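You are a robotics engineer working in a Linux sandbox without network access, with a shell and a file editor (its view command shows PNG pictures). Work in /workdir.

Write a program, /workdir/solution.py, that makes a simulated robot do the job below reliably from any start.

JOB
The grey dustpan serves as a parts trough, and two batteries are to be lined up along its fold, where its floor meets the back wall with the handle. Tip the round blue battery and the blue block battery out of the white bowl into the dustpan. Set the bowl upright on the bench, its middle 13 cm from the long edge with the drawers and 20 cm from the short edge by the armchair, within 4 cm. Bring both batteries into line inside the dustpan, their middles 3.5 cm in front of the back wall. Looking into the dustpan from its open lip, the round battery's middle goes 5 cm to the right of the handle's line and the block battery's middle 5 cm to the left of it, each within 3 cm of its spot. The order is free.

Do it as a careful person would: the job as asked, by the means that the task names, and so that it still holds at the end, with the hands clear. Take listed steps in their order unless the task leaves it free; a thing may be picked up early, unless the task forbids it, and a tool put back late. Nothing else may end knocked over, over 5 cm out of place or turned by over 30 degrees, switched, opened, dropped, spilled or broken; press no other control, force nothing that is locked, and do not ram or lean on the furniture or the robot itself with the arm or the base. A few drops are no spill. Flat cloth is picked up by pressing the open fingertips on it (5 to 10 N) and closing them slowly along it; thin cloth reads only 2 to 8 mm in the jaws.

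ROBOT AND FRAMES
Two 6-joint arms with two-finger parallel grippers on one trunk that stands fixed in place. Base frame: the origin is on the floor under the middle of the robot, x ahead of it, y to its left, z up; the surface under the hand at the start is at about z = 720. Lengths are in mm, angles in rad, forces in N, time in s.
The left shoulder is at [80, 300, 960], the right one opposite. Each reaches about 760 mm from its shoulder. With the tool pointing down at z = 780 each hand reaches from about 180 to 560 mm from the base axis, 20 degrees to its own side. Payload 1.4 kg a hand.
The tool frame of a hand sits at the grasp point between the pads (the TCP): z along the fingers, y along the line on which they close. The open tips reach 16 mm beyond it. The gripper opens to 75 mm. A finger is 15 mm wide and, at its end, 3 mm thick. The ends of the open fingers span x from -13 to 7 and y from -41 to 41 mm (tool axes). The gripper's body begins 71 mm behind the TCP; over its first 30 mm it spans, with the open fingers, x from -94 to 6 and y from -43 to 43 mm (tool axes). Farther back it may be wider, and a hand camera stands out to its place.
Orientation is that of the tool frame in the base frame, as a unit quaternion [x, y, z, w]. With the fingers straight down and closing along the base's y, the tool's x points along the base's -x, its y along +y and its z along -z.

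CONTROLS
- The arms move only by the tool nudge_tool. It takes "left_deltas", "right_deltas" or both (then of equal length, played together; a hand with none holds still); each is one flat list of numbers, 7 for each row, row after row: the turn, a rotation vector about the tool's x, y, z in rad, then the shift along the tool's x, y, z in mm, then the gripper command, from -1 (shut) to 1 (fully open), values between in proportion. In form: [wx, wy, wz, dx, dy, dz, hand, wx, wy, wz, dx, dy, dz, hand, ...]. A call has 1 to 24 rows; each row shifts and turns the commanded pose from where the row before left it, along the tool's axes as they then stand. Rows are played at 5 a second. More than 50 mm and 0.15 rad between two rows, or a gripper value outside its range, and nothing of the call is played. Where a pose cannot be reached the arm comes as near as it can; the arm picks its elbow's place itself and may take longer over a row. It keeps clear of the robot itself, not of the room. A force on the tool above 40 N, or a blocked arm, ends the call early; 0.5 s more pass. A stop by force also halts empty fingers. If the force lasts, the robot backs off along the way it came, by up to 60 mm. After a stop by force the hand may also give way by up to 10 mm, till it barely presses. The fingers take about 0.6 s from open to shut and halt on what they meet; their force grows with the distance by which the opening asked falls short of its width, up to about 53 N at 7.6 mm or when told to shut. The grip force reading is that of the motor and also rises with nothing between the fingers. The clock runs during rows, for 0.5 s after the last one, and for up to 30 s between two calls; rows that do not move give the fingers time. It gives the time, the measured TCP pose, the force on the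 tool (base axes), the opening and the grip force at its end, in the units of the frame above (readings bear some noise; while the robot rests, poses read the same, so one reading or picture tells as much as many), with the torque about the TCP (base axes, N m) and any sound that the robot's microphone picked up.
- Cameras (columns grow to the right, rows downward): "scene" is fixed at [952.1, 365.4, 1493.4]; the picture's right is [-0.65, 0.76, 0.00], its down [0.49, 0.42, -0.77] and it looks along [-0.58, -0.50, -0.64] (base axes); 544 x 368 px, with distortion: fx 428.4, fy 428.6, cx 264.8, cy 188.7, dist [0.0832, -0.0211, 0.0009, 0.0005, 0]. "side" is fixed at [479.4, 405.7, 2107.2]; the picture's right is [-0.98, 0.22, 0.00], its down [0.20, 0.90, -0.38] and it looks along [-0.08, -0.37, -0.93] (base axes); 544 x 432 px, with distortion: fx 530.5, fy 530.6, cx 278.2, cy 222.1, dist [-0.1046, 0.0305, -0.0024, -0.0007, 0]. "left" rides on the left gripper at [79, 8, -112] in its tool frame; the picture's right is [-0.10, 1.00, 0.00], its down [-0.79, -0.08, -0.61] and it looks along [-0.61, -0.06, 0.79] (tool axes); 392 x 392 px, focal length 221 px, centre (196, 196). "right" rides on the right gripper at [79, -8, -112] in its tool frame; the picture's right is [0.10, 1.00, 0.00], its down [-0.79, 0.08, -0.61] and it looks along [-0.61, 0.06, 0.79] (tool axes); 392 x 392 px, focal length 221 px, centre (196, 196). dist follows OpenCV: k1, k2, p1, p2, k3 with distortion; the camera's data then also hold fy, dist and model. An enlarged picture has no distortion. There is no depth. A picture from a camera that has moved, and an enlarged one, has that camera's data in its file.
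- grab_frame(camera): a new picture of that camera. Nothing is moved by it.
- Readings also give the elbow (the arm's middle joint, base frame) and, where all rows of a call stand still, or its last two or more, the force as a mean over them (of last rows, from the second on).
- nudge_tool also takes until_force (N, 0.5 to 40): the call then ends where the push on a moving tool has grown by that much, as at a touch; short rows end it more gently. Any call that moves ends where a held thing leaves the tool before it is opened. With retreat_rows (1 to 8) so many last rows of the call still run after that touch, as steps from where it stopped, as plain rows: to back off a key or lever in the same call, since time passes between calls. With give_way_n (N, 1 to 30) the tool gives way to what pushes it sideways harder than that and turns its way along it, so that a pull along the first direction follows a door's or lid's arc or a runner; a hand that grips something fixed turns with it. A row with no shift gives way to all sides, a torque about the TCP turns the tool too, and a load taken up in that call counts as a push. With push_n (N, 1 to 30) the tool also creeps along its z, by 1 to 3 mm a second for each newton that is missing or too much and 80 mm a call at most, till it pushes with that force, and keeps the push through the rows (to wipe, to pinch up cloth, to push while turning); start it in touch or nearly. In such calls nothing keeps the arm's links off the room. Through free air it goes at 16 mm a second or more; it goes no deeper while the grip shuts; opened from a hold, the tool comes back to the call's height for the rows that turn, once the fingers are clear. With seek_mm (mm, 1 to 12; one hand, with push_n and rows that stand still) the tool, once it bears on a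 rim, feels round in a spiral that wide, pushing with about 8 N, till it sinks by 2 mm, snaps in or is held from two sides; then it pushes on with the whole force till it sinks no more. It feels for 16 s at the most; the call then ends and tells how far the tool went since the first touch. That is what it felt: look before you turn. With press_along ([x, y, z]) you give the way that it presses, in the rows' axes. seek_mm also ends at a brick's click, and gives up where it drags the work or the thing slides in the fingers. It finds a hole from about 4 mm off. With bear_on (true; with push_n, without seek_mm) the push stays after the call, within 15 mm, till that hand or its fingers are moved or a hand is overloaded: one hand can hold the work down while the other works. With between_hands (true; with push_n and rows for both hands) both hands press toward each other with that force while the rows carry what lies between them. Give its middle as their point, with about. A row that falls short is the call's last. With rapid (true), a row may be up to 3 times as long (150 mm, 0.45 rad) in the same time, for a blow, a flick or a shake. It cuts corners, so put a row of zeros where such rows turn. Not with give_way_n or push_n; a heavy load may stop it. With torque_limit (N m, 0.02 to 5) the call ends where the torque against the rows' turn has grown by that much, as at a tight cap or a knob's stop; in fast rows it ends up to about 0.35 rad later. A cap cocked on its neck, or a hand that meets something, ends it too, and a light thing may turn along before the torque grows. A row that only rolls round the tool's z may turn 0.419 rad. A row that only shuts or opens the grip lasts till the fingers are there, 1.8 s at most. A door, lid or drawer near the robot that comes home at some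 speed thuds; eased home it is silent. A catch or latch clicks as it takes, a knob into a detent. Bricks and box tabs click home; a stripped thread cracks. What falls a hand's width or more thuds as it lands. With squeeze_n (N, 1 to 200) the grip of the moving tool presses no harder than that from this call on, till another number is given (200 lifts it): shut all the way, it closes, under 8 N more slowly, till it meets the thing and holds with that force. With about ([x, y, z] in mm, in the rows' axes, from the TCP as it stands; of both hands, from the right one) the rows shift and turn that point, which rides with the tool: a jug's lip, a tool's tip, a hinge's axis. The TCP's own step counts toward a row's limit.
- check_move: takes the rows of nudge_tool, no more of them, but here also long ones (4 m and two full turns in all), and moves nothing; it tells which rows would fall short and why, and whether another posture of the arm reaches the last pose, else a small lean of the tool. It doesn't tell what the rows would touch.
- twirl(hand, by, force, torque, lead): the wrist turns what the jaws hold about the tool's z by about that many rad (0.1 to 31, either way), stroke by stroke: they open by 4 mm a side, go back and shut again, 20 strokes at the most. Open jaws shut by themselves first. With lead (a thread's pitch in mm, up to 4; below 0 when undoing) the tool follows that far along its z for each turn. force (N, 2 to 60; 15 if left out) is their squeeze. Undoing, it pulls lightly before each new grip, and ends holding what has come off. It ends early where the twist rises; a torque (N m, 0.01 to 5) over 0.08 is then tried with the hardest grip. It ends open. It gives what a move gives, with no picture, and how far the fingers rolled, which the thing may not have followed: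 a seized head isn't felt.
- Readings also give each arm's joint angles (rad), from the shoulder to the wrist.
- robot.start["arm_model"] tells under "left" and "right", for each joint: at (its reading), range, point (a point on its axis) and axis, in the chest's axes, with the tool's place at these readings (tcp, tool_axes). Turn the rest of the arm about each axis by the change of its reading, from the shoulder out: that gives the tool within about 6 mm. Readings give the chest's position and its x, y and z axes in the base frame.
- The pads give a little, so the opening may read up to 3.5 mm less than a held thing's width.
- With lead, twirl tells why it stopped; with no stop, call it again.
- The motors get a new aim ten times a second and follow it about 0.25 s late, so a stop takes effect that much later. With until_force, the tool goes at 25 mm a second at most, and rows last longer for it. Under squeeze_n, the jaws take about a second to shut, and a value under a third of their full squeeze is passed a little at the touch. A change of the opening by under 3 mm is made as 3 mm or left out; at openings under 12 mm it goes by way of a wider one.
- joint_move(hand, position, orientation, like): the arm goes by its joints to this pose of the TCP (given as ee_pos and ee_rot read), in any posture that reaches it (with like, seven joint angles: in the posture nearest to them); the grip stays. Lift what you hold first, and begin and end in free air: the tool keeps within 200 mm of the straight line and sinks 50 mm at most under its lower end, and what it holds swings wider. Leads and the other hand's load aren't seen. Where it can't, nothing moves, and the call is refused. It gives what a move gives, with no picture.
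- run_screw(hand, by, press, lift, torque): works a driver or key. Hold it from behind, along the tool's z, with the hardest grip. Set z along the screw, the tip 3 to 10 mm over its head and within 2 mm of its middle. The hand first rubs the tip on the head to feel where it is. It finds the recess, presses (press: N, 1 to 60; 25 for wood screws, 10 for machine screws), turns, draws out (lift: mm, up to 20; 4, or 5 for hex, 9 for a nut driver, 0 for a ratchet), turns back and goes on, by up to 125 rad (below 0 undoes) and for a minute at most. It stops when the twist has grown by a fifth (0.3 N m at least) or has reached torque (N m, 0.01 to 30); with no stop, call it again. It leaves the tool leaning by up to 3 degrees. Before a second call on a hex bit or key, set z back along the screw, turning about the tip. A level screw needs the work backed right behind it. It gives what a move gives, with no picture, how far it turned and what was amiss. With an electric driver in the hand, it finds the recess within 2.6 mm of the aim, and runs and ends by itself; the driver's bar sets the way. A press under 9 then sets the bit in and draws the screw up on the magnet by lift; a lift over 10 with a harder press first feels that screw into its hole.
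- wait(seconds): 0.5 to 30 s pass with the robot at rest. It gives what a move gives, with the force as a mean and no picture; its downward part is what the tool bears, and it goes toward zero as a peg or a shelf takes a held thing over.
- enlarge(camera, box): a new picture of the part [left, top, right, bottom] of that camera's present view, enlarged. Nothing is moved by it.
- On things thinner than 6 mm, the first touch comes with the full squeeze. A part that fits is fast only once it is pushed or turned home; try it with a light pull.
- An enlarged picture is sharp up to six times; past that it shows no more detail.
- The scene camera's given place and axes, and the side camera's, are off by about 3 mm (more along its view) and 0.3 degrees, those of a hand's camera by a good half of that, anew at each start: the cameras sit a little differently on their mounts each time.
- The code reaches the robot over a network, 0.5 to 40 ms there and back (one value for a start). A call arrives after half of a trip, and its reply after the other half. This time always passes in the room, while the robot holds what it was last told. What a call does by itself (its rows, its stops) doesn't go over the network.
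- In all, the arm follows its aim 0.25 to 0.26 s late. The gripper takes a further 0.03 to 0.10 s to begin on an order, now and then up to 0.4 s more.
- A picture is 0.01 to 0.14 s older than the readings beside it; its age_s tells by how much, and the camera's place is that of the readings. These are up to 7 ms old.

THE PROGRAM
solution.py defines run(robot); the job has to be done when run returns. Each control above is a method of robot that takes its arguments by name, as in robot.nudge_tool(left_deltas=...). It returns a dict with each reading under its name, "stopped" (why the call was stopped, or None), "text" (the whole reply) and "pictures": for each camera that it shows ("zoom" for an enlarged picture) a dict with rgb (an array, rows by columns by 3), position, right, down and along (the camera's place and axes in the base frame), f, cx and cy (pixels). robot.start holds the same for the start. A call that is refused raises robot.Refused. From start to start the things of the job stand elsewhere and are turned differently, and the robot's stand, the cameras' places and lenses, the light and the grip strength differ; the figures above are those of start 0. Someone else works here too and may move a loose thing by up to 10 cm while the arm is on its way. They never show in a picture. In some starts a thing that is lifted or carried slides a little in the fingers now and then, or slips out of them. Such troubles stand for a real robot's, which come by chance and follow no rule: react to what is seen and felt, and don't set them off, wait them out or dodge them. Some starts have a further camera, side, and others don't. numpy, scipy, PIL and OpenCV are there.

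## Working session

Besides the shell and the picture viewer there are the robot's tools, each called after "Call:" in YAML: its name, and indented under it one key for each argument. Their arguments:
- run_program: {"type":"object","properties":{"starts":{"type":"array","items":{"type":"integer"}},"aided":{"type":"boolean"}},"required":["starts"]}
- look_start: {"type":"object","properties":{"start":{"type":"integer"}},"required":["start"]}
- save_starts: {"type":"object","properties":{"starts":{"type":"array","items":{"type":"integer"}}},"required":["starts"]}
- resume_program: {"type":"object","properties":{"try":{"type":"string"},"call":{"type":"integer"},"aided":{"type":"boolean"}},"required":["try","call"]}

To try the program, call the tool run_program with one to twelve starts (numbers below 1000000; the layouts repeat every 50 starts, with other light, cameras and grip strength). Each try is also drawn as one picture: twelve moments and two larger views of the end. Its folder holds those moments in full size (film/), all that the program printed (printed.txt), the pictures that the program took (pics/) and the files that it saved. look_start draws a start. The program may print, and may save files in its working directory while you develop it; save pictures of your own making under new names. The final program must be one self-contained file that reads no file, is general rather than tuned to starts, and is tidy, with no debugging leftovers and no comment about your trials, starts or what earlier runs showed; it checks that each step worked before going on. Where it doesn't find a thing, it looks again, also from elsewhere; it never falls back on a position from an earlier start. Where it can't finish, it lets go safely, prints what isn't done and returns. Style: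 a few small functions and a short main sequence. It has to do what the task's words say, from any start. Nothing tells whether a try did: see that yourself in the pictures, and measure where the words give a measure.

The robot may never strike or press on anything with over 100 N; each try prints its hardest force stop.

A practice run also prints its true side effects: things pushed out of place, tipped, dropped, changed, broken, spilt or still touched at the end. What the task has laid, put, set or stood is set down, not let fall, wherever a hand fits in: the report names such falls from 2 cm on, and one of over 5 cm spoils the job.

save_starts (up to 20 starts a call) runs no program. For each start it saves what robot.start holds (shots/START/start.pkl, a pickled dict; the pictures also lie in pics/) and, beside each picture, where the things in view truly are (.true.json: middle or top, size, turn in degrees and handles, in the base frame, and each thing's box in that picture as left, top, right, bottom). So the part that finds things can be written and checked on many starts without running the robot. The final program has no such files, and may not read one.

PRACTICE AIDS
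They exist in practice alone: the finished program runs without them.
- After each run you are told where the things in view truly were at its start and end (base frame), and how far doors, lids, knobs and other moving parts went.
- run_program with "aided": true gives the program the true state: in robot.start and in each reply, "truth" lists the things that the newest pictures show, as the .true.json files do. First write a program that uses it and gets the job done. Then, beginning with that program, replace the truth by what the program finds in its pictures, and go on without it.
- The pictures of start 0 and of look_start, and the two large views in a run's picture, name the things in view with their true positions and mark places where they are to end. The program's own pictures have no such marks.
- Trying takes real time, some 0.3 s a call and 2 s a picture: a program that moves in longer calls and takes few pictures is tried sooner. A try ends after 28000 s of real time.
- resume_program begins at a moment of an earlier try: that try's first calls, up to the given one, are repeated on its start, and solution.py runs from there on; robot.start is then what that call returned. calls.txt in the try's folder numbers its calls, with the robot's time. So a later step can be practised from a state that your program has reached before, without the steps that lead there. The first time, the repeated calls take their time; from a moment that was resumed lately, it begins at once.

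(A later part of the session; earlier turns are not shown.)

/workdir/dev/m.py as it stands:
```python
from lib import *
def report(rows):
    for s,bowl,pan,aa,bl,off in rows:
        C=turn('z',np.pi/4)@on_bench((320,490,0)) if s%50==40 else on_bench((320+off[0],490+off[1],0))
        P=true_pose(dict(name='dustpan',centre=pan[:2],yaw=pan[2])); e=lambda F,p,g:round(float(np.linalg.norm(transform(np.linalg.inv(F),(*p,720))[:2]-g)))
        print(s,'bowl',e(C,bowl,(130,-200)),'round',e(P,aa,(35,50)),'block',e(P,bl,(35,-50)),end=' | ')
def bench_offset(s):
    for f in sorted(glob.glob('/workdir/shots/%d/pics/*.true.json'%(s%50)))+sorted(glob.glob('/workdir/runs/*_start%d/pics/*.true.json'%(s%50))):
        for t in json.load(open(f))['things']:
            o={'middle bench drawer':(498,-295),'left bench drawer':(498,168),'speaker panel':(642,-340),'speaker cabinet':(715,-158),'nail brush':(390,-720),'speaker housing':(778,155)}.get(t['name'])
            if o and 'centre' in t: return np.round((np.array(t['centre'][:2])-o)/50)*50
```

View /workdir/runs/044_start532/film.png

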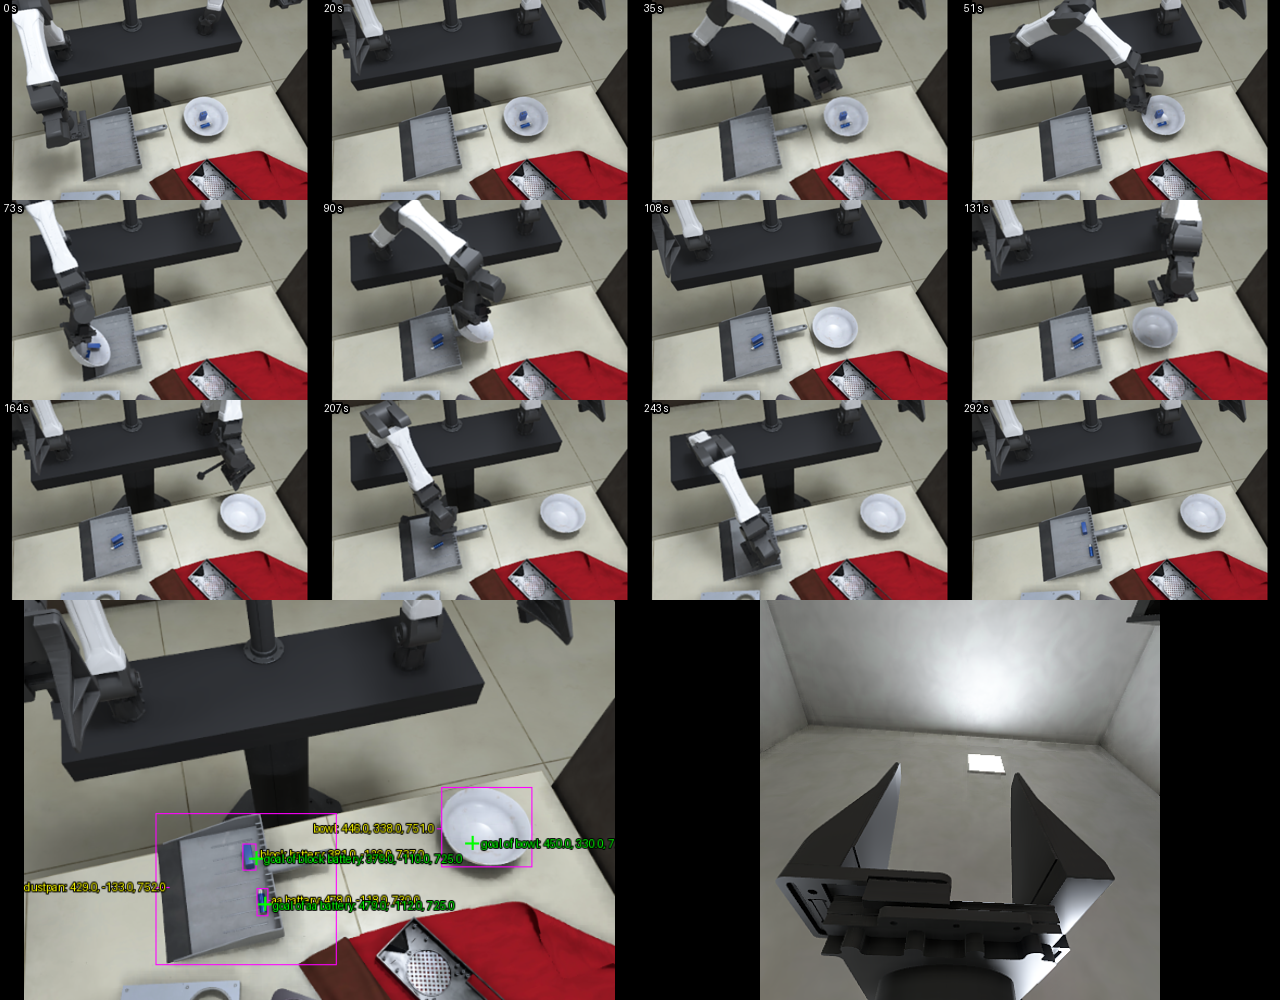

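```bash
cd /workdir/runs; grep -n -i -E "reach|meet|stop" 044_start524/calls.txt | cut -c1-300 | head; sed -n 1,5p 044_start524/calls.txt | cut -c1-250; ls 044_start524 044_start524/pics | head -80
```

```text
1 4.6 s nudge_tool
2 6.7 s nudge_tool
3 6.7 s grab_frame
4 18.6 s nudge_tool
5 18.6 s grab_frame
044_start524:
calls.txt
film
film.png
pics
printed.txt
solution.py

044_start524/pics:
000_left.json
000_left.png
000_right.json
000_right.png
000_scene.json
000_scene.png
000_side.json
000_side.png
004_left.json
004_left.png
007_scene.json
007_scene.png
008_scene.json
008_scene.png
009_scene.json
009_scene.png
012_right.json
012_right.png
014_right.json
014_right.png
015_zoom.json
015_zoom.png
021_right.json
021_right.png
026_scene.json
026_scene.png
031_scene.json
031_scene.png
042_scene.json
042_scene.png
081_scene.json
081_scene.png
085_right.json
085_right.png
087_right.json
087_right.png
088_zoom.json
088_zoom.png
092_left.json
092_left.png
095_left.json
095_left.png
099_left.json
099_left.png
131_left.json
131_left.png
135_right.json
135_right.png
136_zoom.json
136_zoom.png
140_right.json
140_right.png
141_zoom.json
141_zoom.png
178_right.json
178_right.png
179_zoom.json
179_zoom.png
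184_right.json
184_right.png
185_zoom.json
185_zoom.png
218_right.json
218_right.png
219_zoom.json
219_zoom.png
222_left.json
222_left.png
```

Call:
run_program:
  starts: [534,536,537,538,539,550,552,556,560,563,566,569]
  aided: false

```text
start 534: the program ran to its end; ended at 391 s after 265 calls; force stops 0; side effects: none; picture: runs/045_start534/film.png
truly, at the start (base frame, mm): bowl middle [354.0, 131.0, 751.0], turned 80.0 degrees; dustpan middle [377.0, -271.0, 752.0], turned 86.0 degrees; aa battery middle [334.0, 135.0, 732.0], turned 80.0 degrees; dustpan top [379.0, -233.0, 725.0], turned 86.0 degrees; block battery middle [369.0, 128.0, 749.0], turned 80.0 degrees
truly, at the end (base frame, mm): bowl middle [411.0, 331.0, 751.0], turned 76.0 degrees; dustpan middle [376.0, -271.0, 752.0], turned 86.0 degrees; aa battery middle [326.0, -282.0, 731.0], turned 176.0 degrees; dustpan top [379.0, -233.0, 725.0], turned 86.0 degrees; block battery middle [423.0, -280.0, 732.0], turned 86.0 degrees
truly, parts that move: left bench drawer slides from 0 (shut) to 330 (open) mm: 0 at the start, 0 to 0 on the way, 0 at the end; middle bench drawer slides from 0 (shut) to 330 (open) mm: 0 at the start, 0 to 0 on the way, 0 at the end
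Done.

start 536: the program ran to its end; ended at 286 s after 201 calls; force stops 0; side effects: none; picture: runs/045_start536/film.png
truly, at the start (base frame, mm): bowl middle [427.0, 48.0, 751.0], turned 81.0 degrees; dustpan middle [460.0, -308.0, 752.0], turned 90.0 degrees; aa battery middle [407.0, 51.0, 732.0], turned 81.0 degrees; dustpan top [460.0, -270.0, 725.0], turned 90.0 degrees; block battery middle [442.0, 45.0, 749.0], turned 81.0 degrees
truly, at the end (base frame, mm): bowl middle [455.0, 229.0, 751.0], turned 69.0 degrees; dustpan middle [460.0, -308.0, 752.0], turned 90.0 degrees; aa battery middle [410.0, -318.0, 730.0], turned 1.0 degrees; dustpan top [460.0, -270.0, 725.0], turned 90.0 degrees; block battery middle [505.0, -312.0, 732.0], turned 90.0 degrees
truly, parts that move: middle bench drawer slides from 0 (shut) to 330 (open) mm: 0 at the start, 0 to 0 on the way, 0 at the end; left bench drawer slides from 0 (shut) to 330 (open) mm: 0 at the start, 0 to 0 on the way, 0 at the end
Done.

start 537: the program ran to its end; ended at 287 s after 194 calls; force stops 0; side effects: none; picture: runs/045_start537/film.png
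truly, at the start (base frame, mm): bowl middle [465.0, 99.0, 751.0], turned -79.0 degrees; dustpan middle [430.0, -210.0, 752.0], turned -91.0 degrees; aa battery middle [485.0, 103.0, 732.0], turned -79.0 degrees; dustpan top [429.0, -248.0, 725.0], turned -91.0 degrees; block battery middle [450.0, 96.0, 749.0], turned -79.0 degrees; speaker panel middle [642.0, -340.0, 732.0], turned -102.0 degrees; middle bench drawer middle [498.0, -295.0, 586.0], slid to 0.0 (shut 0.0, open 330.0); left bench drawer middle [498.0, 168.0, 586.0], slid to 0.0 (shut 0.0, open 330.0); speaker cabinet middle [715.0, -158.0, 760.0], turned -122.0 degrees; jar lid middle [786.0, -248.0, 786.0], turned -90.0 degrees; jar middle [786.0, -248.0, 754.0], turned -90.0 degrees; towel middle [703.0, -41.0, 730.0], its own corners [[802.0, 46.0, 724.0], [819.0, -102.0, 723.0], [607.0, -127.0, 723.0], [583.0, -28.0, 724.0]], 43% lying open; speaker housing middle [778.0, 155.0, 733.0], turned -150.0 degrees; nail brush middle [390.0, -720.0, 737.0], turned -105.0 degrees
truly, at the end (base frame, mm): bowl middle [448.0, 290.0, 751.0], turned -14.0 degrees; dustpan middle [430.0, -210.0, 752.0], turned -91.0 degrees; aa battery middle [478.0, -205.0, 730.0], turned -1.0 degrees; dustpan top [430.0, -248.0, 725.0], turned -91.0 degrees; block battery middle [382.0, -203.0, 737.0], turned -91.0 degrees
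truly, parts that move: middle bench drawer slides from 0 (shut) to 330 (open) mm: 0 at the start, 0 to 0 on the way, 0 at the end; left bench drawer slides from 0 (shut) to 330 (open) mm: 0 at the start, 0 to 0 on the way, 0 at the end; right bench drawer slides from 0 (shut) to 330 (open) mm: 0 at the start, 0 to 0 on the way, 0 at the end
Done.

start 538: the program ran to its end; ended at 283 s after 202 calls; force stops 0; side effects: none; picture: runs/045_start538/film.png
truly, at the start (base frame, mm): bowl middle [403.0, 118.0, 751.0], turned -69.0 degrees; dustpan middle [460.0, -258.0, 752.0], turned 90.0 degrees; aa battery middle [422.0, 125.0, 732.0], turned -69.0 degrees; dustpan top [460.0, -220.0, 725.0], turned 90.0 degrees; block battery middle [389.0, 113.0, 749.0], turned -69.0 degrees
truly, at the end (base frame, mm): bowl middle [437.0, 294.0, 751.0], turned -115.0 degrees; dustpan middle [459.0, -258.0, 752.0], turned 90.0 degrees; aa battery middle [407.0, -266.0, 730.0], turned 179.0 degrees; dustpan top [459.0, -220.0, 725.0], turned 90.0 degrees; block battery middle [505.0, -269.0, 732.0], turned 98.0 degrees
truly, parts that move: middle bench drawer slides from 0 (shut) to 330 (open) mm: 0 at the start, 0 to 0 on the way, 0 at the end; left bench drawer slides from 0 (shut) to 330 (open) mm: 0 at the start, 0 to 0 on the way, 0 at the end
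Done.

start 539: the program ran to its end; ended at 320 s after 225 calls; force stops 0; side effects: none; picture: runs/045_start539/film.png
truly, at the start (base frame, mm): bowl middle [396.0, 182.0, 751.0], turned 81.0 degrees; dustpan middle [460.0, -208.0, 752.0], turned 90.0 degrees; aa battery middle [376.0, 185.0, 732.0], turned 81.0 degrees; dustpan top [460.0, -170.0, 725.0], turned 90.0 degrees; block battery middle [411.0, 180.0, 749.0], turned 81.0 degrees; speaker panel middle [642.0, -290.0, 732.0], turned -102.0 degrees; middle bench drawer middle [498.0, -245.0, 586.0], slid to 0.0 (shut 0.0, open 330.0); speaker cabinet middle [715.0, -108.0, 760.0], turned -122.0 degrees; nail brush middle [390.0, -670.0, 737.0], turned -105.0 degrees; jar lid middle [786.0, -198.0, 786.0], turned -90.0 degrees; sponge middle [500.0, -680.0, 736.0]; jar middle [786.0, -198.0, 754.0], turned -90.0 degrees
truly, at the end (base frame, mm): bowl middle [460.0, 340.0, 751.0], turned 64.0 degrees; dustpan middle [460.0, -208.0, 752.0], turned 90.0 degrees; aa battery middle [406.0, -222.0, 730.0], turned 4.0 degrees; dustpan top [460.0, -171.0, 725.0], turned 90.0 degrees; block battery middle [510.0, -216.0, 732.0], turned 90.0 degrees
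truly, parts that move: middle bench drawer slides from 0 (shut) to 330 (open) mm: 0 at the start, 0 to 0 on the way, 0 at the end; left bench drawer slides from 0 (shut) to 330 (open) mm: 0 at the start, 0 to 0 on the way, 0 at the end
Done.

start 550: the program ran to its end; ended at 339 s after 245 calls; force stops 0; side effects: none; picture: runs/045_start550/film.png
truly, at the start (base frame, mm): bowl middle [449.0, 84.0, 751.0], turned -97.0 degrees; dustpan middle [460.0, -258.0, 752.0], turned 90.0 degrees; aa battery middle [469.0, 81.0, 732.0], turned -97.0 degrees; dustpan top [460.0, -220.0, 725.0], turned 90.0 degrees; block battery middle [434.0, 86.0, 749.0], turned -97.0 degrees
truly, at the end (base frame, mm): bowl middle [456.0, 280.0, 751.0], turned -120.0 degrees; dustpan middle [460.0, -258.0, 752.0], turned 90.0 degrees; aa battery middle [407.0, -272.0, 730.0], turned 180.0 degrees; dustpan top [460.0, -220.0, 725.0], turned 90.0 degrees; block battery middle [505.0, -262.0, 732.0], turned 90.0 degrees
truly, parts that move: middle bench drawer slides from 0 (shut) to 330 (open) mm: 0 at the start, 0 to 0 on the way, 0 at the end; left bench drawer slides from 0 (shut) to 330 (open) mm: 0 at the start, 0 to 0 on the way, 0 at the end
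put_bowl_away: the bowl is no longer where it was
Done.

start 552: the program ran to its end; ended at 288 s after 203 calls; force stops 0; side effects: none; picture: runs/045_start552/film.png
truly, at the start (base frame, mm): bowl middle [423.0, 91.0, 751.0], turned 7.0 degrees; dustpan middle [460.0, -258.0, 752.0], turned 90.0 degrees; aa battery middle [421.0, 111.0, 732.0], turned 7.0 degrees; dustpan top [460.0, -220.0, 725.0], turned 90.0 degrees; block battery middle [425.0, 76.0, 749.0], turned 7.0 degrees; speaker panel middle [642.0, -340.0, 732.0], turned -102.0 degrees; middle bench drawer middle [498.0, -295.0, 586.0], slid to 0.0 (shut 0.0, open 330.0); left bench drawer middle [498.0, 168.0, 586.0], slid to 0.0 (shut 0.0, open 330.0); speaker cabinet middle [715.0, -158.0, 760.0], turned -122.0 degrees; jar lid middle [786.0, -248.0, 786.0], turned -90.0 degrees; jar middle [786.0, -248.0, 754.0], turned -90.0 degrees; towel middle [703.0, -41.0, 730.0], its own corners [[802.0, 46.0, 724.0], [819.0, -102.0, 723.0], [607.0, -127.0, 723.0], [583.0, -28.0, 724.0]], 43% lying open; speaker housing middle [778.0, 155.0, 733.0], turned -150.0 degrees; nail brush middle [390.0, -720.0, 737.0], turned -105.0 degrees
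truly, at the end (base frame, mm): bowl middle [444.0, 300.0, 751.0], turned -74.0 degrees; dustpan middle [461.0, -259.0, 752.0], turned 90.0 degrees; aa battery middle [402.0, -263.0, 731.0], turned 0.0 degrees; dustpan top [461.0, -221.0, 725.0], turned 90.0 degrees; block battery middle [504.0, -267.0, 732.0], turned -91.0 degrees
truly, parts that move: middle bench drawer slides from 0 (shut) to 330 (open) mm: 0 at the start, 0 to 0 on the way, 0 at the end; left bench drawer slides from 0 (shut) to 330 (open) mm: 0 at the start, 0 to 0 on the way, 0 at the end
Done.

start 556: the program ran to its end; ended at 265 s after 190 calls; force stops 0; side effects: none; picture: runs/045_start556/film.png
truly, at the start (base frame, mm): bowl middle [457.0, 113.0, 751.0], turned -174.0 degrees; dustpan middle [460.0, -258.0, 752.0], turned 90.0 degrees; aa battery middle [459.0, 93.0, 732.0], turned -174.0 degrees; dustpan top [460.0, -220.0, 725.0], turned 90.0 degrees; block battery middle [456.0, 128.0, 749.0], turned -174.0 degrees; speaker panel middle [642.0, -340.0, 732.0], turned -102.0 degrees; middle bench drawer middle [498.0, -295.0, 586.0], slid to 0.0 (shut 0.0, open 330.0); left bench drawer middle [498.0, 168.0, 586.0], slid to 0.0 (shut 0.0, open 330.0); speaker cabinet middle [715.0, -158.0, 760.0], turned -122.0 degrees; jar lid middle [786.0, -248.0, 786.0], turned -90.0 degrees; jar middle [786.0, -248.0, 754.0], turned -90.0 degrees; towel middle [703.0, -41.0, 730.0], its own corners [[802.0, 46.0, 724.0], [819.0, -102.0, 723.0], [607.0, -127.0, 723.0], [583.0, -28.0, 724.0]], 43% lying open; speaker housing middle [778.0, 155.0, 733.0], turned -150.0 degrees; nail brush middle [390.0, -720.0, 737.0], turned -105.0 degrees
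truly, at the end (base frame, mm): bowl middle [452.0, 289.0, 751.0], turned -140.0 degrees; dustpan middle [460.0, -258.0, 752.0], turned 90.0 degrees; aa battery middle [411.0, -278.0, 730.0], turned -180.0 degrees; dustpan top [460.0, -220.0, 725.0], turned 90.0 degrees; block battery middle [505.0, -256.0, 732.0], turned 88.0 degrees
truly, parts that move: middle bench drawer slides from 0 (shut) to 330 (open) mm: 0 at the start, 0 to 0 on the way, 0 at the end; left bench drawer slides from 0 (shut) to 330 (open) mm: 0 at the start, 0 to 0 on the way, 0 at the end
Done.

start 560: the program ran to its end; ended at 306 s after 208 calls; force stops 0; side effects: none; picture: runs/045_start560/film.png
truly, at the start (base frame, mm): bowl middle [459.0, 116.0, 751.0], turned 103.0 degrees; dustpan middle [460.0, -258.0, 752.0], turned 90.0 degrees; aa battery middle [439.0, 112.0, 732.0], turned 103.0 degrees; dustpan top [460.0, -220.0, 725.0], turned 90.0 degrees; block battery middle [474.0, 119.0, 749.0], turned 103.0 degrees
truly, at the end (base frame, mm): bowl middle [459.0, 281.0, 751.0], turned 106.0 degrees; dustpan middle [460.0, -258.0, 752.0], turned 90.0 degrees; aa battery middle [411.0, -262.0, 730.0], turned -178.0 degrees; dustpan top [460.0, -220.0, 725.0], turned 90.0 degrees; block battery middle [505.0, -264.0, 732.0], turned 91.0 degrees
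truly, parts that move: middle bench drawer slides from 0 (shut) to 330 (open) mm: 0 at the start, 0 to 0 on the way, 0 at the end; left bench drawer slides from 0 (shut) to 330 (open) mm: 0 at the start, 0 to 0 on the way, 0 at the end
Done.

start 563: the program ran to its end; ended at 297 s after 204 calls; force stops 0; side effects: none; picture: runs/045_start563/film.png
truly, at the start (base frame, mm): bowl middle [402.0, 80.0, 751.0], turned -96.0 degrees; dustpan middle [460.0, -258.0, 752.0], turned 90.0 degrees; aa battery middle [422.0, 77.0, 732.0], turned -96.0 degrees; dustpan top [460.0, -220.0, 725.0], turned 90.0 degrees; block battery middle [387.0, 82.0, 749.0], turned -96.0 degrees
truly, at the end (base frame, mm): bowl middle [451.0, 286.0, 751.0], turned -136.0 degrees; dustpan middle [460.0, -258.0, 752.0], turned 90.0 degrees; aa battery middle [409.0, -265.0, 730.0], turned -180.0 degrees; dustpan top [460.0, -220.0, 725.0], turned 90.0 degrees; block battery middle [507.0, -259.0, 737.0], turned -90.0 degrees
truly, parts that move: middle bench drawer slides from 0 (shut) to 330 (open) mm: 0 at the start, 0 to 0 on the way, 0 at the end; left bench drawer slides from 0 (shut) to 330 (open) mm: 0 at the start, 0 to 0 on the way, 0 at the end
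Done.

start 566: the program ran to its end; ended at 327 s after 242 calls; force stops 0; side effects: none; picture: runs/045_start566/film.png
truly, at the start (base frame, mm): bowl middle [470.0, 108.0, 751.0], turned -106.0 degrees; dustpan middle [510.0, -208.0, 752.0], turned 90.0 degrees; aa battery middle [489.0, 102.0, 732.0], turned -106.0 degrees; dustpan top [510.0, -170.0, 725.0], turned 90.0 degrees; block battery middle [456.0, 112.0, 749.0], turned -106.0 degrees
truly, at the end (base frame, mm): bowl middle [500.0, 330.0, 751.0], turned -79.0 degrees; dustpan middle [510.0, -208.0, 752.0], turned 90.0 degrees; aa battery middle [459.0, -217.0, 730.0], turned -5.0 degrees; dustpan top [510.0, -170.0, 725.0], turned 90.0 degrees; block battery middle [556.0, -214.0, 732.0], turned -90.0 degrees
truly, parts that move: middle bench drawer slides from 0 (shut) to 330 (open) mm: 0 at the start, 0 to 0 on the way, 0 at the end; left bench drawer slides from 0 (shut) to 330 (open) mm: 0 at the start, 0 to 0 on the way, 0 at the end
Done.

start 569: the program ran to its end; ended at 303 s after 207 calls; force stops 0; side effects: none; picture: runs/045_start569/film.png
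truly, at the start (base frame, mm): bowl middle [452.0, 118.0, 751.0], turned 78.0 degrees; dustpan middle [460.0, -258.0, 752.0], turned 90.0 degrees; aa battery middle [432.0, 122.0, 732.0], turned 78.0 degrees; dustpan top [460.0, -220.0, 725.0], turned 90.0 degrees; block battery middle [467.0, 115.0, 749.0], turned 78.0 degrees
truly, at the end (base frame, mm): bowl middle [444.0, 296.0, 751.0], turned 103.0 degrees; dustpan middle [459.0, -258.0, 752.0], turned 90.0 degrees; aa battery middle [409.0, -271.0, 730.0], turned 179.0 degrees; dustpan top [459.0, -220.0, 725.0], turned 90.0 degrees; block battery middle [506.0, -266.0, 737.0], turned 90.0 degrees
truly, parts that move: middle bench drawer slides from 0 (shut) to 330 (open) mm: 0 at the start, 0 to 0 on the way, 0 at the end; left bench drawer slides from 0 (shut) to 330 (open) mm: 0 at the start, 0 to 0 on the way, 0 at the end
Done.
```

```bash
cd /workdir/dev; python - <<'E'
from m import *
rows=[(534,(411,331),(376,-271,86),(326,-282),(423,-280)),
(536,(455,229),(460,-308,90),(410,-318),(505,-312)),
(537,(448,290),(430,-210,-91),(478,-205),(382,-203)),
(538,(437,294),(459,-258,90),(407,-266),(505,-269)),
(539,(460,340),(460,-208,90),(406,-222),(510,-216)),
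(550,(456,280),(460,-258,90),(407,-272),(505,-262)),
(552,(444,300),(461,-259,90),(402,-263),(504,-267)),
(556,(452,289),(460,-258,90),(411,-278),(505,-256)),
(560,(459,281),(460,-258,90),(411,-262),(505,-264)),
(563,(451,286),(460,-258,90),(409,-265),(507,-259)),
(566,(500,330),(510,-208,90),(459,-217),(556,-214)),
(569,(444,296),(459,-258,90),(409,-271),(506,-266))]
for r in rows:
    o=bench_offset(r[0]); print(o,end=' ')
    if o is None: o=(r[2][0]-460,r[2][1]+258); print('(from pan)',end=' ')
    report([r+(o,)]); print()
E
cd ../runs; awk '{print $1,$2,$4,$5,$6,$7,$8}' 044_start524/calls.txt | sed -n 75,118p | tr '\n' ';'
```

```text
[-50.  50.] 534 bowl 14 round 6 block 4 | 
None (from pan) 536 bowl 12 round 2 block 7 | 
None (from pan) 537 bowl 56 round 3 block 3 | 
None (from pan) 538 bowl 13 round 2 block 5 | 
[ 0. 50.] 539 bowl 10 round 7 block 0 | 
[0. 0.] 550 bowl 12 round 6 block 7 | 
None (from pan) 552 bowl 13 round 10 block 7 | 
None (from pan) 556 bowl 2 round 12 block 12 | 
[0. 0.] 560 bowl 13 round 5 block 6 | 
None (from pan) 563 bowl 4 round 2 block 8 | 
[50. 50.] 566 bowl 10 round 1 block 5 | 
[0. 0.] 569 bowl 8 round 5 block 3 | 
75 133.1 nudge_tool    ;76 133.1 grab_frame    ;77 137.4 nudge_tool    ;78 137.4 grab_frame    ;79 139.3 nudge_tool    ;80 141.8 nudge_tool    ;81 142.9 nudge_tool    ;82 143.0 grab_frame    ;83 143.9 nudge_tool    ;84 145.5 nudge_tool    ;85 146.6 nudge_tool    ;86 147.7 nudge_tool    ;87 148.9 nudge_tool    ;88 150.0 nudge_tool    ;89 151.1 nudge_tool    ;90 153.1 nudge_tool    ;91 155.0 nudge_tool    ;92 156.9 nudge_tool    ;93 158.4 nudge_tool    ;94 159.4 nudge_tool    ;95 160.5 nudge_tool    ;96 161.4 nudge_tool    ;97 162.4 nudge_tool    ;98 163.3 nudge_tool    ;99 164.2 nudge_tool    ;100 165.2 nudge_tool    ;101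 166.1 nudge_tool    ;102 167.0 nudge_tool    ;103 167.9 nudge_tool    ;104 168.9 nudge_tool    ;105 169.8 nudge_tool    ;106 171.2 nudge_tool    ;107 172.9 nudge_tool    ;108 174.0 nudge_tool    ;109 177.0 nudge_tool    ;110 177.0 grab_frame    ;111 180.6 nudge_tool    ;112 185.6 nudge_tool    ;113 185.6 grab_frame    ;114 185.7 enlarge    ;115 188.3 nudge_tool    ;116 191.6 nudge_tool    ;117 192.8 nudge_tool    ;118 192.8 grab_frame    ;
```

View /workdir/runs/045_start534/film.png

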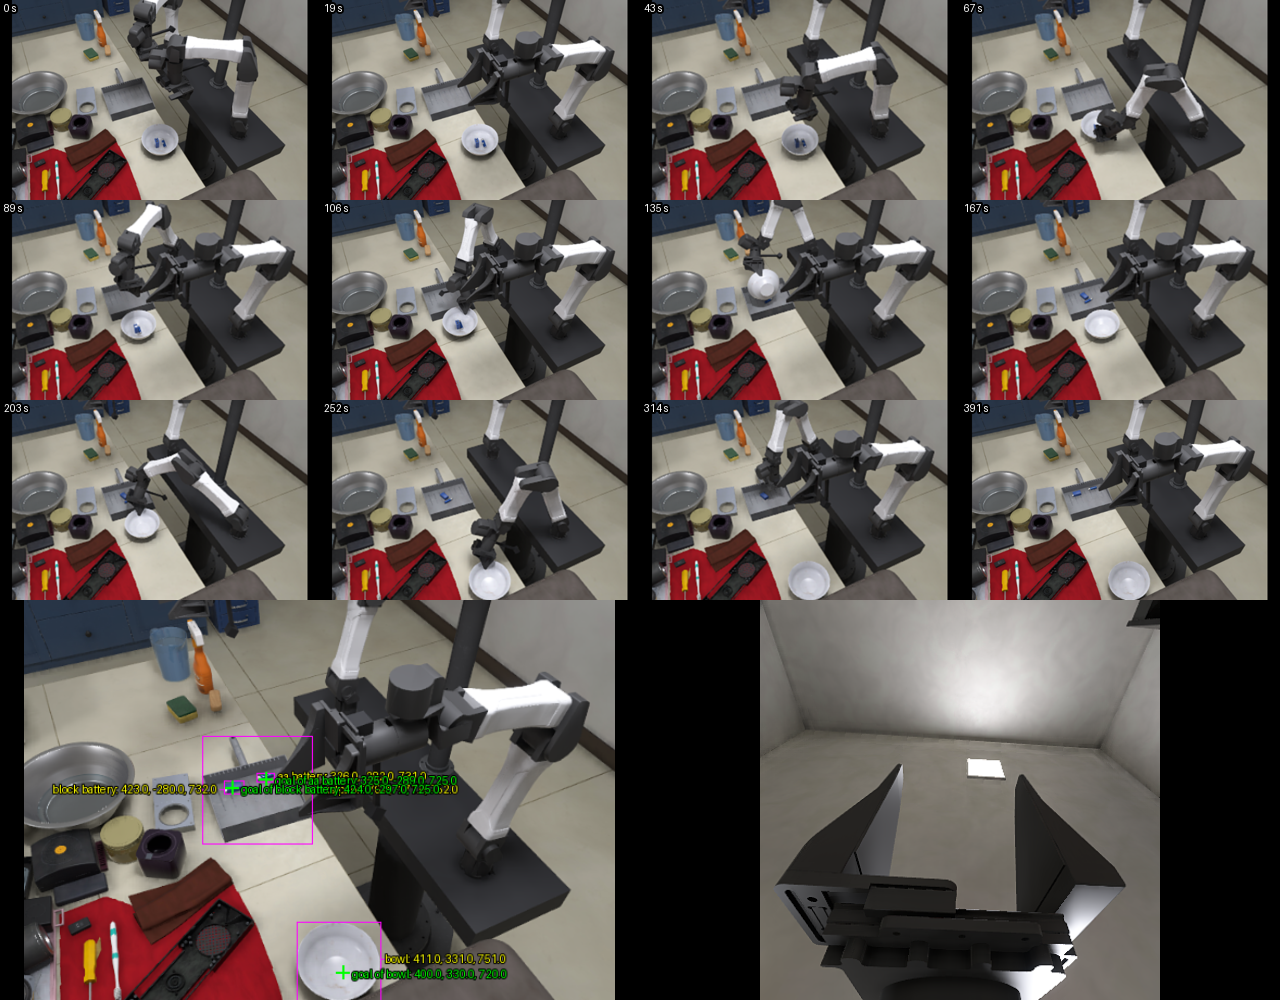

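View /workdir/runs/044_start524/film.png

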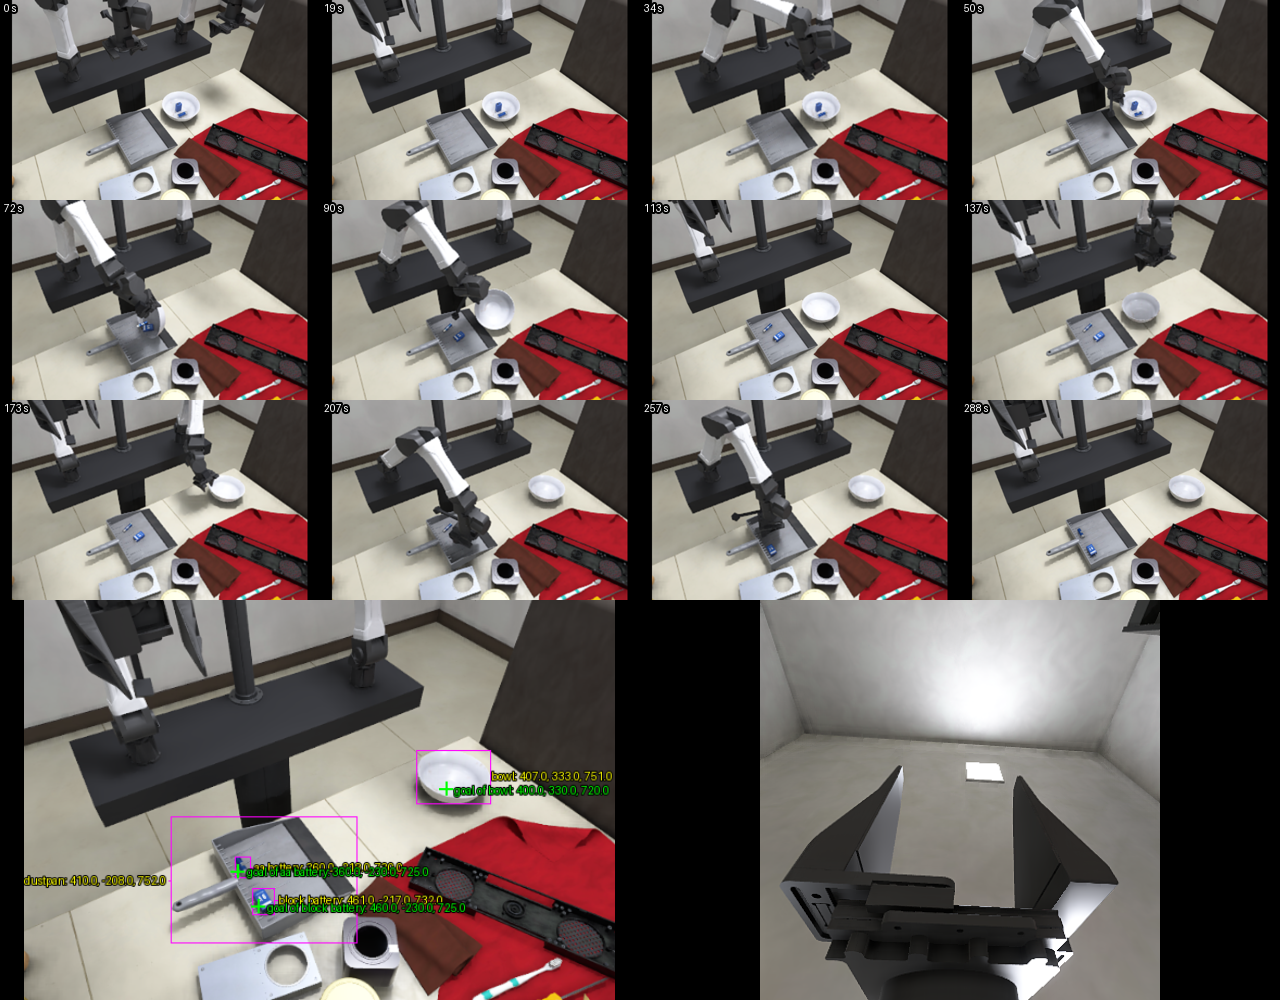

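```bash
cd /workdir/runs; awk '{print $1,$2,$4}' 044_start524/calls.txt | sed -n 58,82p | tr '\n' ';'; echo; echo; awk '{print $1,$2,$4}' 044_start527/calls.txt | sed -n 58,90p | tr '\n' ';'; echo; cat 044_start524/pics/092_left.json | head -c 700; echo; cat ../dev/tail.py | head -80
```

```text
58 100.2 nudge_tool;59 101.1 nudge_tool;60 102.1 nudge_tool;61 103.0 nudge_tool;62 103.9 nudge_tool;63 104.8 nudge_tool;64 106.0 nudge_tool;65 107.5 nudge_tool;66 112.6 nudge_tool;67 112.7 grab_frame;68 114.9 nudge_tool;69 119.8 nudge_tool;70 119.8 grab_frame;71 124.6 nudge_tool;72 124.6 grab_frame;73 124.7 enlarge;74 129.7 nudge_tool;75 133.1 nudge_tool;76 133.1 grab_frame;77 137.4 nudge_tool;78 137.4 grab_frame;79 139.3 nudge_tool;80 141.8 nudge_tool;81 142.9 nudge_tool;82 143.0 grab_frame;

58 101.1 nudge_tool;59 102.0 nudge_tool;60 102.9 nudge_tool;61 103.8 nudge_tool;62 104.7 nudge_tool;63 105.7 nudge_tool;64 106.8 nudge_tool;65 108.3 nudge_tool;66 113.4 nudge_tool;67 113.4 grab_frame;68 114.9 nudge_tool;69 119.9 nudge_tool;70 119.9 grab_frame;71 124.1 nudge_tool;72 124.1 grab_frame;73 124.2 enlarge;74 128.3 nudge_tool;75 131.7 nudge_tool;76 131.7 grab_frame;77 135.6 nudge_tool;78 135.6 grab_frame;79 136.9 nudge_tool;80 139.5 nudge_tool;81 140.6 nudge_tool;82 140.6 grab_frame;83 141.6 nudge_tool;84 142.5 nudge_tool;85 143.8 nudge_tool;86 145.1 nudge_tool;87 146.4 nudge_tool;88 147.6 nudge_tool;89 148.7 nudge_tool;90 149.6 nudge_tool;
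{"position": [183.5, 365.8, 1100.7], "right": [0.1126, 0.9894, 0.091], "down": [0.6059, -0.141, 0.7829], "along": [0.7876, -0.033, -0.6154], "f": 221.2, "cx": 196.0, "cy": 196.0, "age_s": 0.036}


# ==== development only
import pickle, time, traceback
LOG, TXT, STATE = [], [], {}
np.set_printoptions(suppress=True, linewidth=200)
def note(*a): TXT.append(' '.join(str(x) for x in a))
def true_things(r):
    return {t['name']: t for t in r.get('truth', []) if 'centre' in t}
def true_pose(t):
    a = np.radians(t['yaw']); c = t['centre']
    return on_bench((c[0] - 43.4 * np.cos(a), c[1] - 43.4 * np.sin(a), a)) if t['name'] == 'dustpan' else on_bench((c[0], c[1], a))
def brief(r):
    return ' '.join('%s(%d,%d,%d|%d,%d)' % (k[:3], *t['centre'], t['yaw'], t['tilt']) for k, t in true_things(r).items() if k in ('bowl', 'dustpan', 'aa battery', 'block battery'))
def wrap_method(cls, name, after):
    old = getattr(cls, name)
    def new(self, *a, **k):
        try: out = old(self, *a, **k)
        except Trouble as e:
            note('  !!', name, e, *[l for l in getattr(self, 'station', self).reading['text'].split('\n') if 'reach' in l]); raise
        after(self, out, *a, **k); return out
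    setattr(cls, name, new)
def after_look(s, v, camera, box=None):
    LOG.append(dict(camera=camera, box=box, picture=v.picture, mount=v.mount.copy(), on_mount=v.on_mount, doubt=v.doubt, free=v.free, known=dict(s.known), tag=STATE.get('tag'), truth=true_things(STATE['pic']),
                    reading={k: x for k, x in s.reading.items() if k not in ('pictures', 'text')}))
    note('#%d look' % (len(LOG) - 1), camera, box or '', 't=%.0f' % STATE['pic'].get('time', -1), brief(STATE['pic']))
def after_spot(s, v, shape, camera, anywhere=False):
    if not v: return note('   spot', shape.name, 'NOT FOUND')
    t = true_things(STATE['pic']).get(shape.name); p = s.known[shape.name]; h = s.hands.get(camera)
    LOG[-1].update(fit_mount=v.mount.copy(), shape=shape.name, fit_pose=p)
    note('   spot', shape.name, p[:2, 3].round(), np.degrees(heading_of(p)).round(1), 'err', (p - true_pose(t))[:2, 3].round() if t else '', np.round(STATE['fit'][2:], 2),
         *(('err', h.error[:3].round(), np.degrees(h.error[3:]).round(1)) if h else ()))
def after_glide(h, out, path, pace=1):
    e = difference(path[-1], h.pose); l = difference(h.command, h.read_pose)
    note('      %s t=%.1f' % (h.side[0], h.station.reading['time']), path[-1][:3, 3].round(), 'err', e[:3].round(), np.degrees(e[3:]).round(), 'lag', l[:3].round(), 'F', np.round(h.read('contact_force')), 'w', h.read('width'), 'm %.2f' % reach_margin(h.side, h.read_pose),
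         *[x for x in h.station.reading['text'].split('\n') if 'sound' in x or 'thud' in x])
wrap_method(Station, 'look', after_look); wrap_method(Station, 'spot', after_spot); wrap_method(Hand, 'glide', after_glide)
wrap_method(Hand, 'carry', lambda h, out, p: note('   carried')); wrap_method(Hand, 'touch_down', lambda h, out, p, **k: note('   touched', (h.pose - p)[:3, 3].round()))
wrap_method(Hand, 'set_opening', lambda h, out, o: note('      open', round(o), '->', h.read('width')))
def traced(f):
    def g(*a, **k):
        STATE['tag'] = f.__name__; note('>', f.__name__); return f(*a, **k)
    g.__name__ = f.__name__; return g
for n in ('survey tip_batteries put_bowl_away grip_bowl set_bowl_down watch_pan line_up reach_battery').split():
    if n in globals(): globals()[n] = traced(globals()[n])
_find = find
def find(*a):
    f = STATE['fit'] = _find(*a)
    if STATE.get('tag') == 'watch_pan': note('   watch', *(((f.pose - a[2])[:2, 3].round(), np.round(f[2:], 2)) if f else ['none']))
    return STATE['fit']
_holds = holds_battery
def holds_battery(station, hand):
    r = _holds(station, hand); note('   holds', r); LOG[-1]['tag'] = 'holds'; return r
def pan_local(pan, pose):
    l = np.linalg.inv(pan) @ pose; return '(%d,%d|%d)' % (round(l[0, 3]), round(l[1, 3]), np.degrees(heading_of(l)))
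def truth_local():
    T = true_things(STATE['pic'])
    if 'dustpan' not in T: return ''
    P = np.linalg.inv(true_pose(T['dustpan']))
    return 'true ' + ' '.join('%s%s' % (k[:2], (transform(P, T[k]['centre'])).round().astype(int)) for k in ('aa battery', 'block battery') if k in T)
_locate = locate_batteries
def locate_batteries(station, hand):
    B = _locate(station, hand); LOG[-1]['batteries'] = [tuple(b) for b in B.values()]
    note('   batteries', *['%s %s %s s=%d' % (b.name, b.size[2], pan_local(station.known['dustpan'], b.pose), b.score) for b in B.values()], truth_local()); return B
_best_move = best_move
def best_move(hand, pan, batteries, tried):
    t, path = _best_move(hand, pan, batteries, tried); g = t.grip
    note('   transfer', t.battery.name, 'w', g.width, 'o', g.opening, 'room %.1f merit %.1f' % (g.room, t.merit), 'lean %.2f' % np.arccos(-g.pose[2, 2]), '->', pan_local(pan, t.goal), 'n', len(path), 'h %.0f' % (path[:, 2, 3].max() - 740) if g.width else 'DRAG'); return t, path
_convincing = convincing
def convincing(b):
    LOG[-1].setdefault('batteries', []).append(tuple(b))
    if STATE.get('tag') == 'reach_battery': note('   seen', b.name, pan_local(LOG[-1]['known']['dustpan'], b.pose), 's=%d' % b.score, truth_local())
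    return _convincing(b)
class Spy:
    def __init__(s, r): s.r = r
    def __getattr__(s, n):
        f = getattr(s.r, n)
        if n not in ('grab_frame', 'enlarge'): return f
        def g(**k):
            STATE['pic'] = f(**k); return STATE['pic']
```

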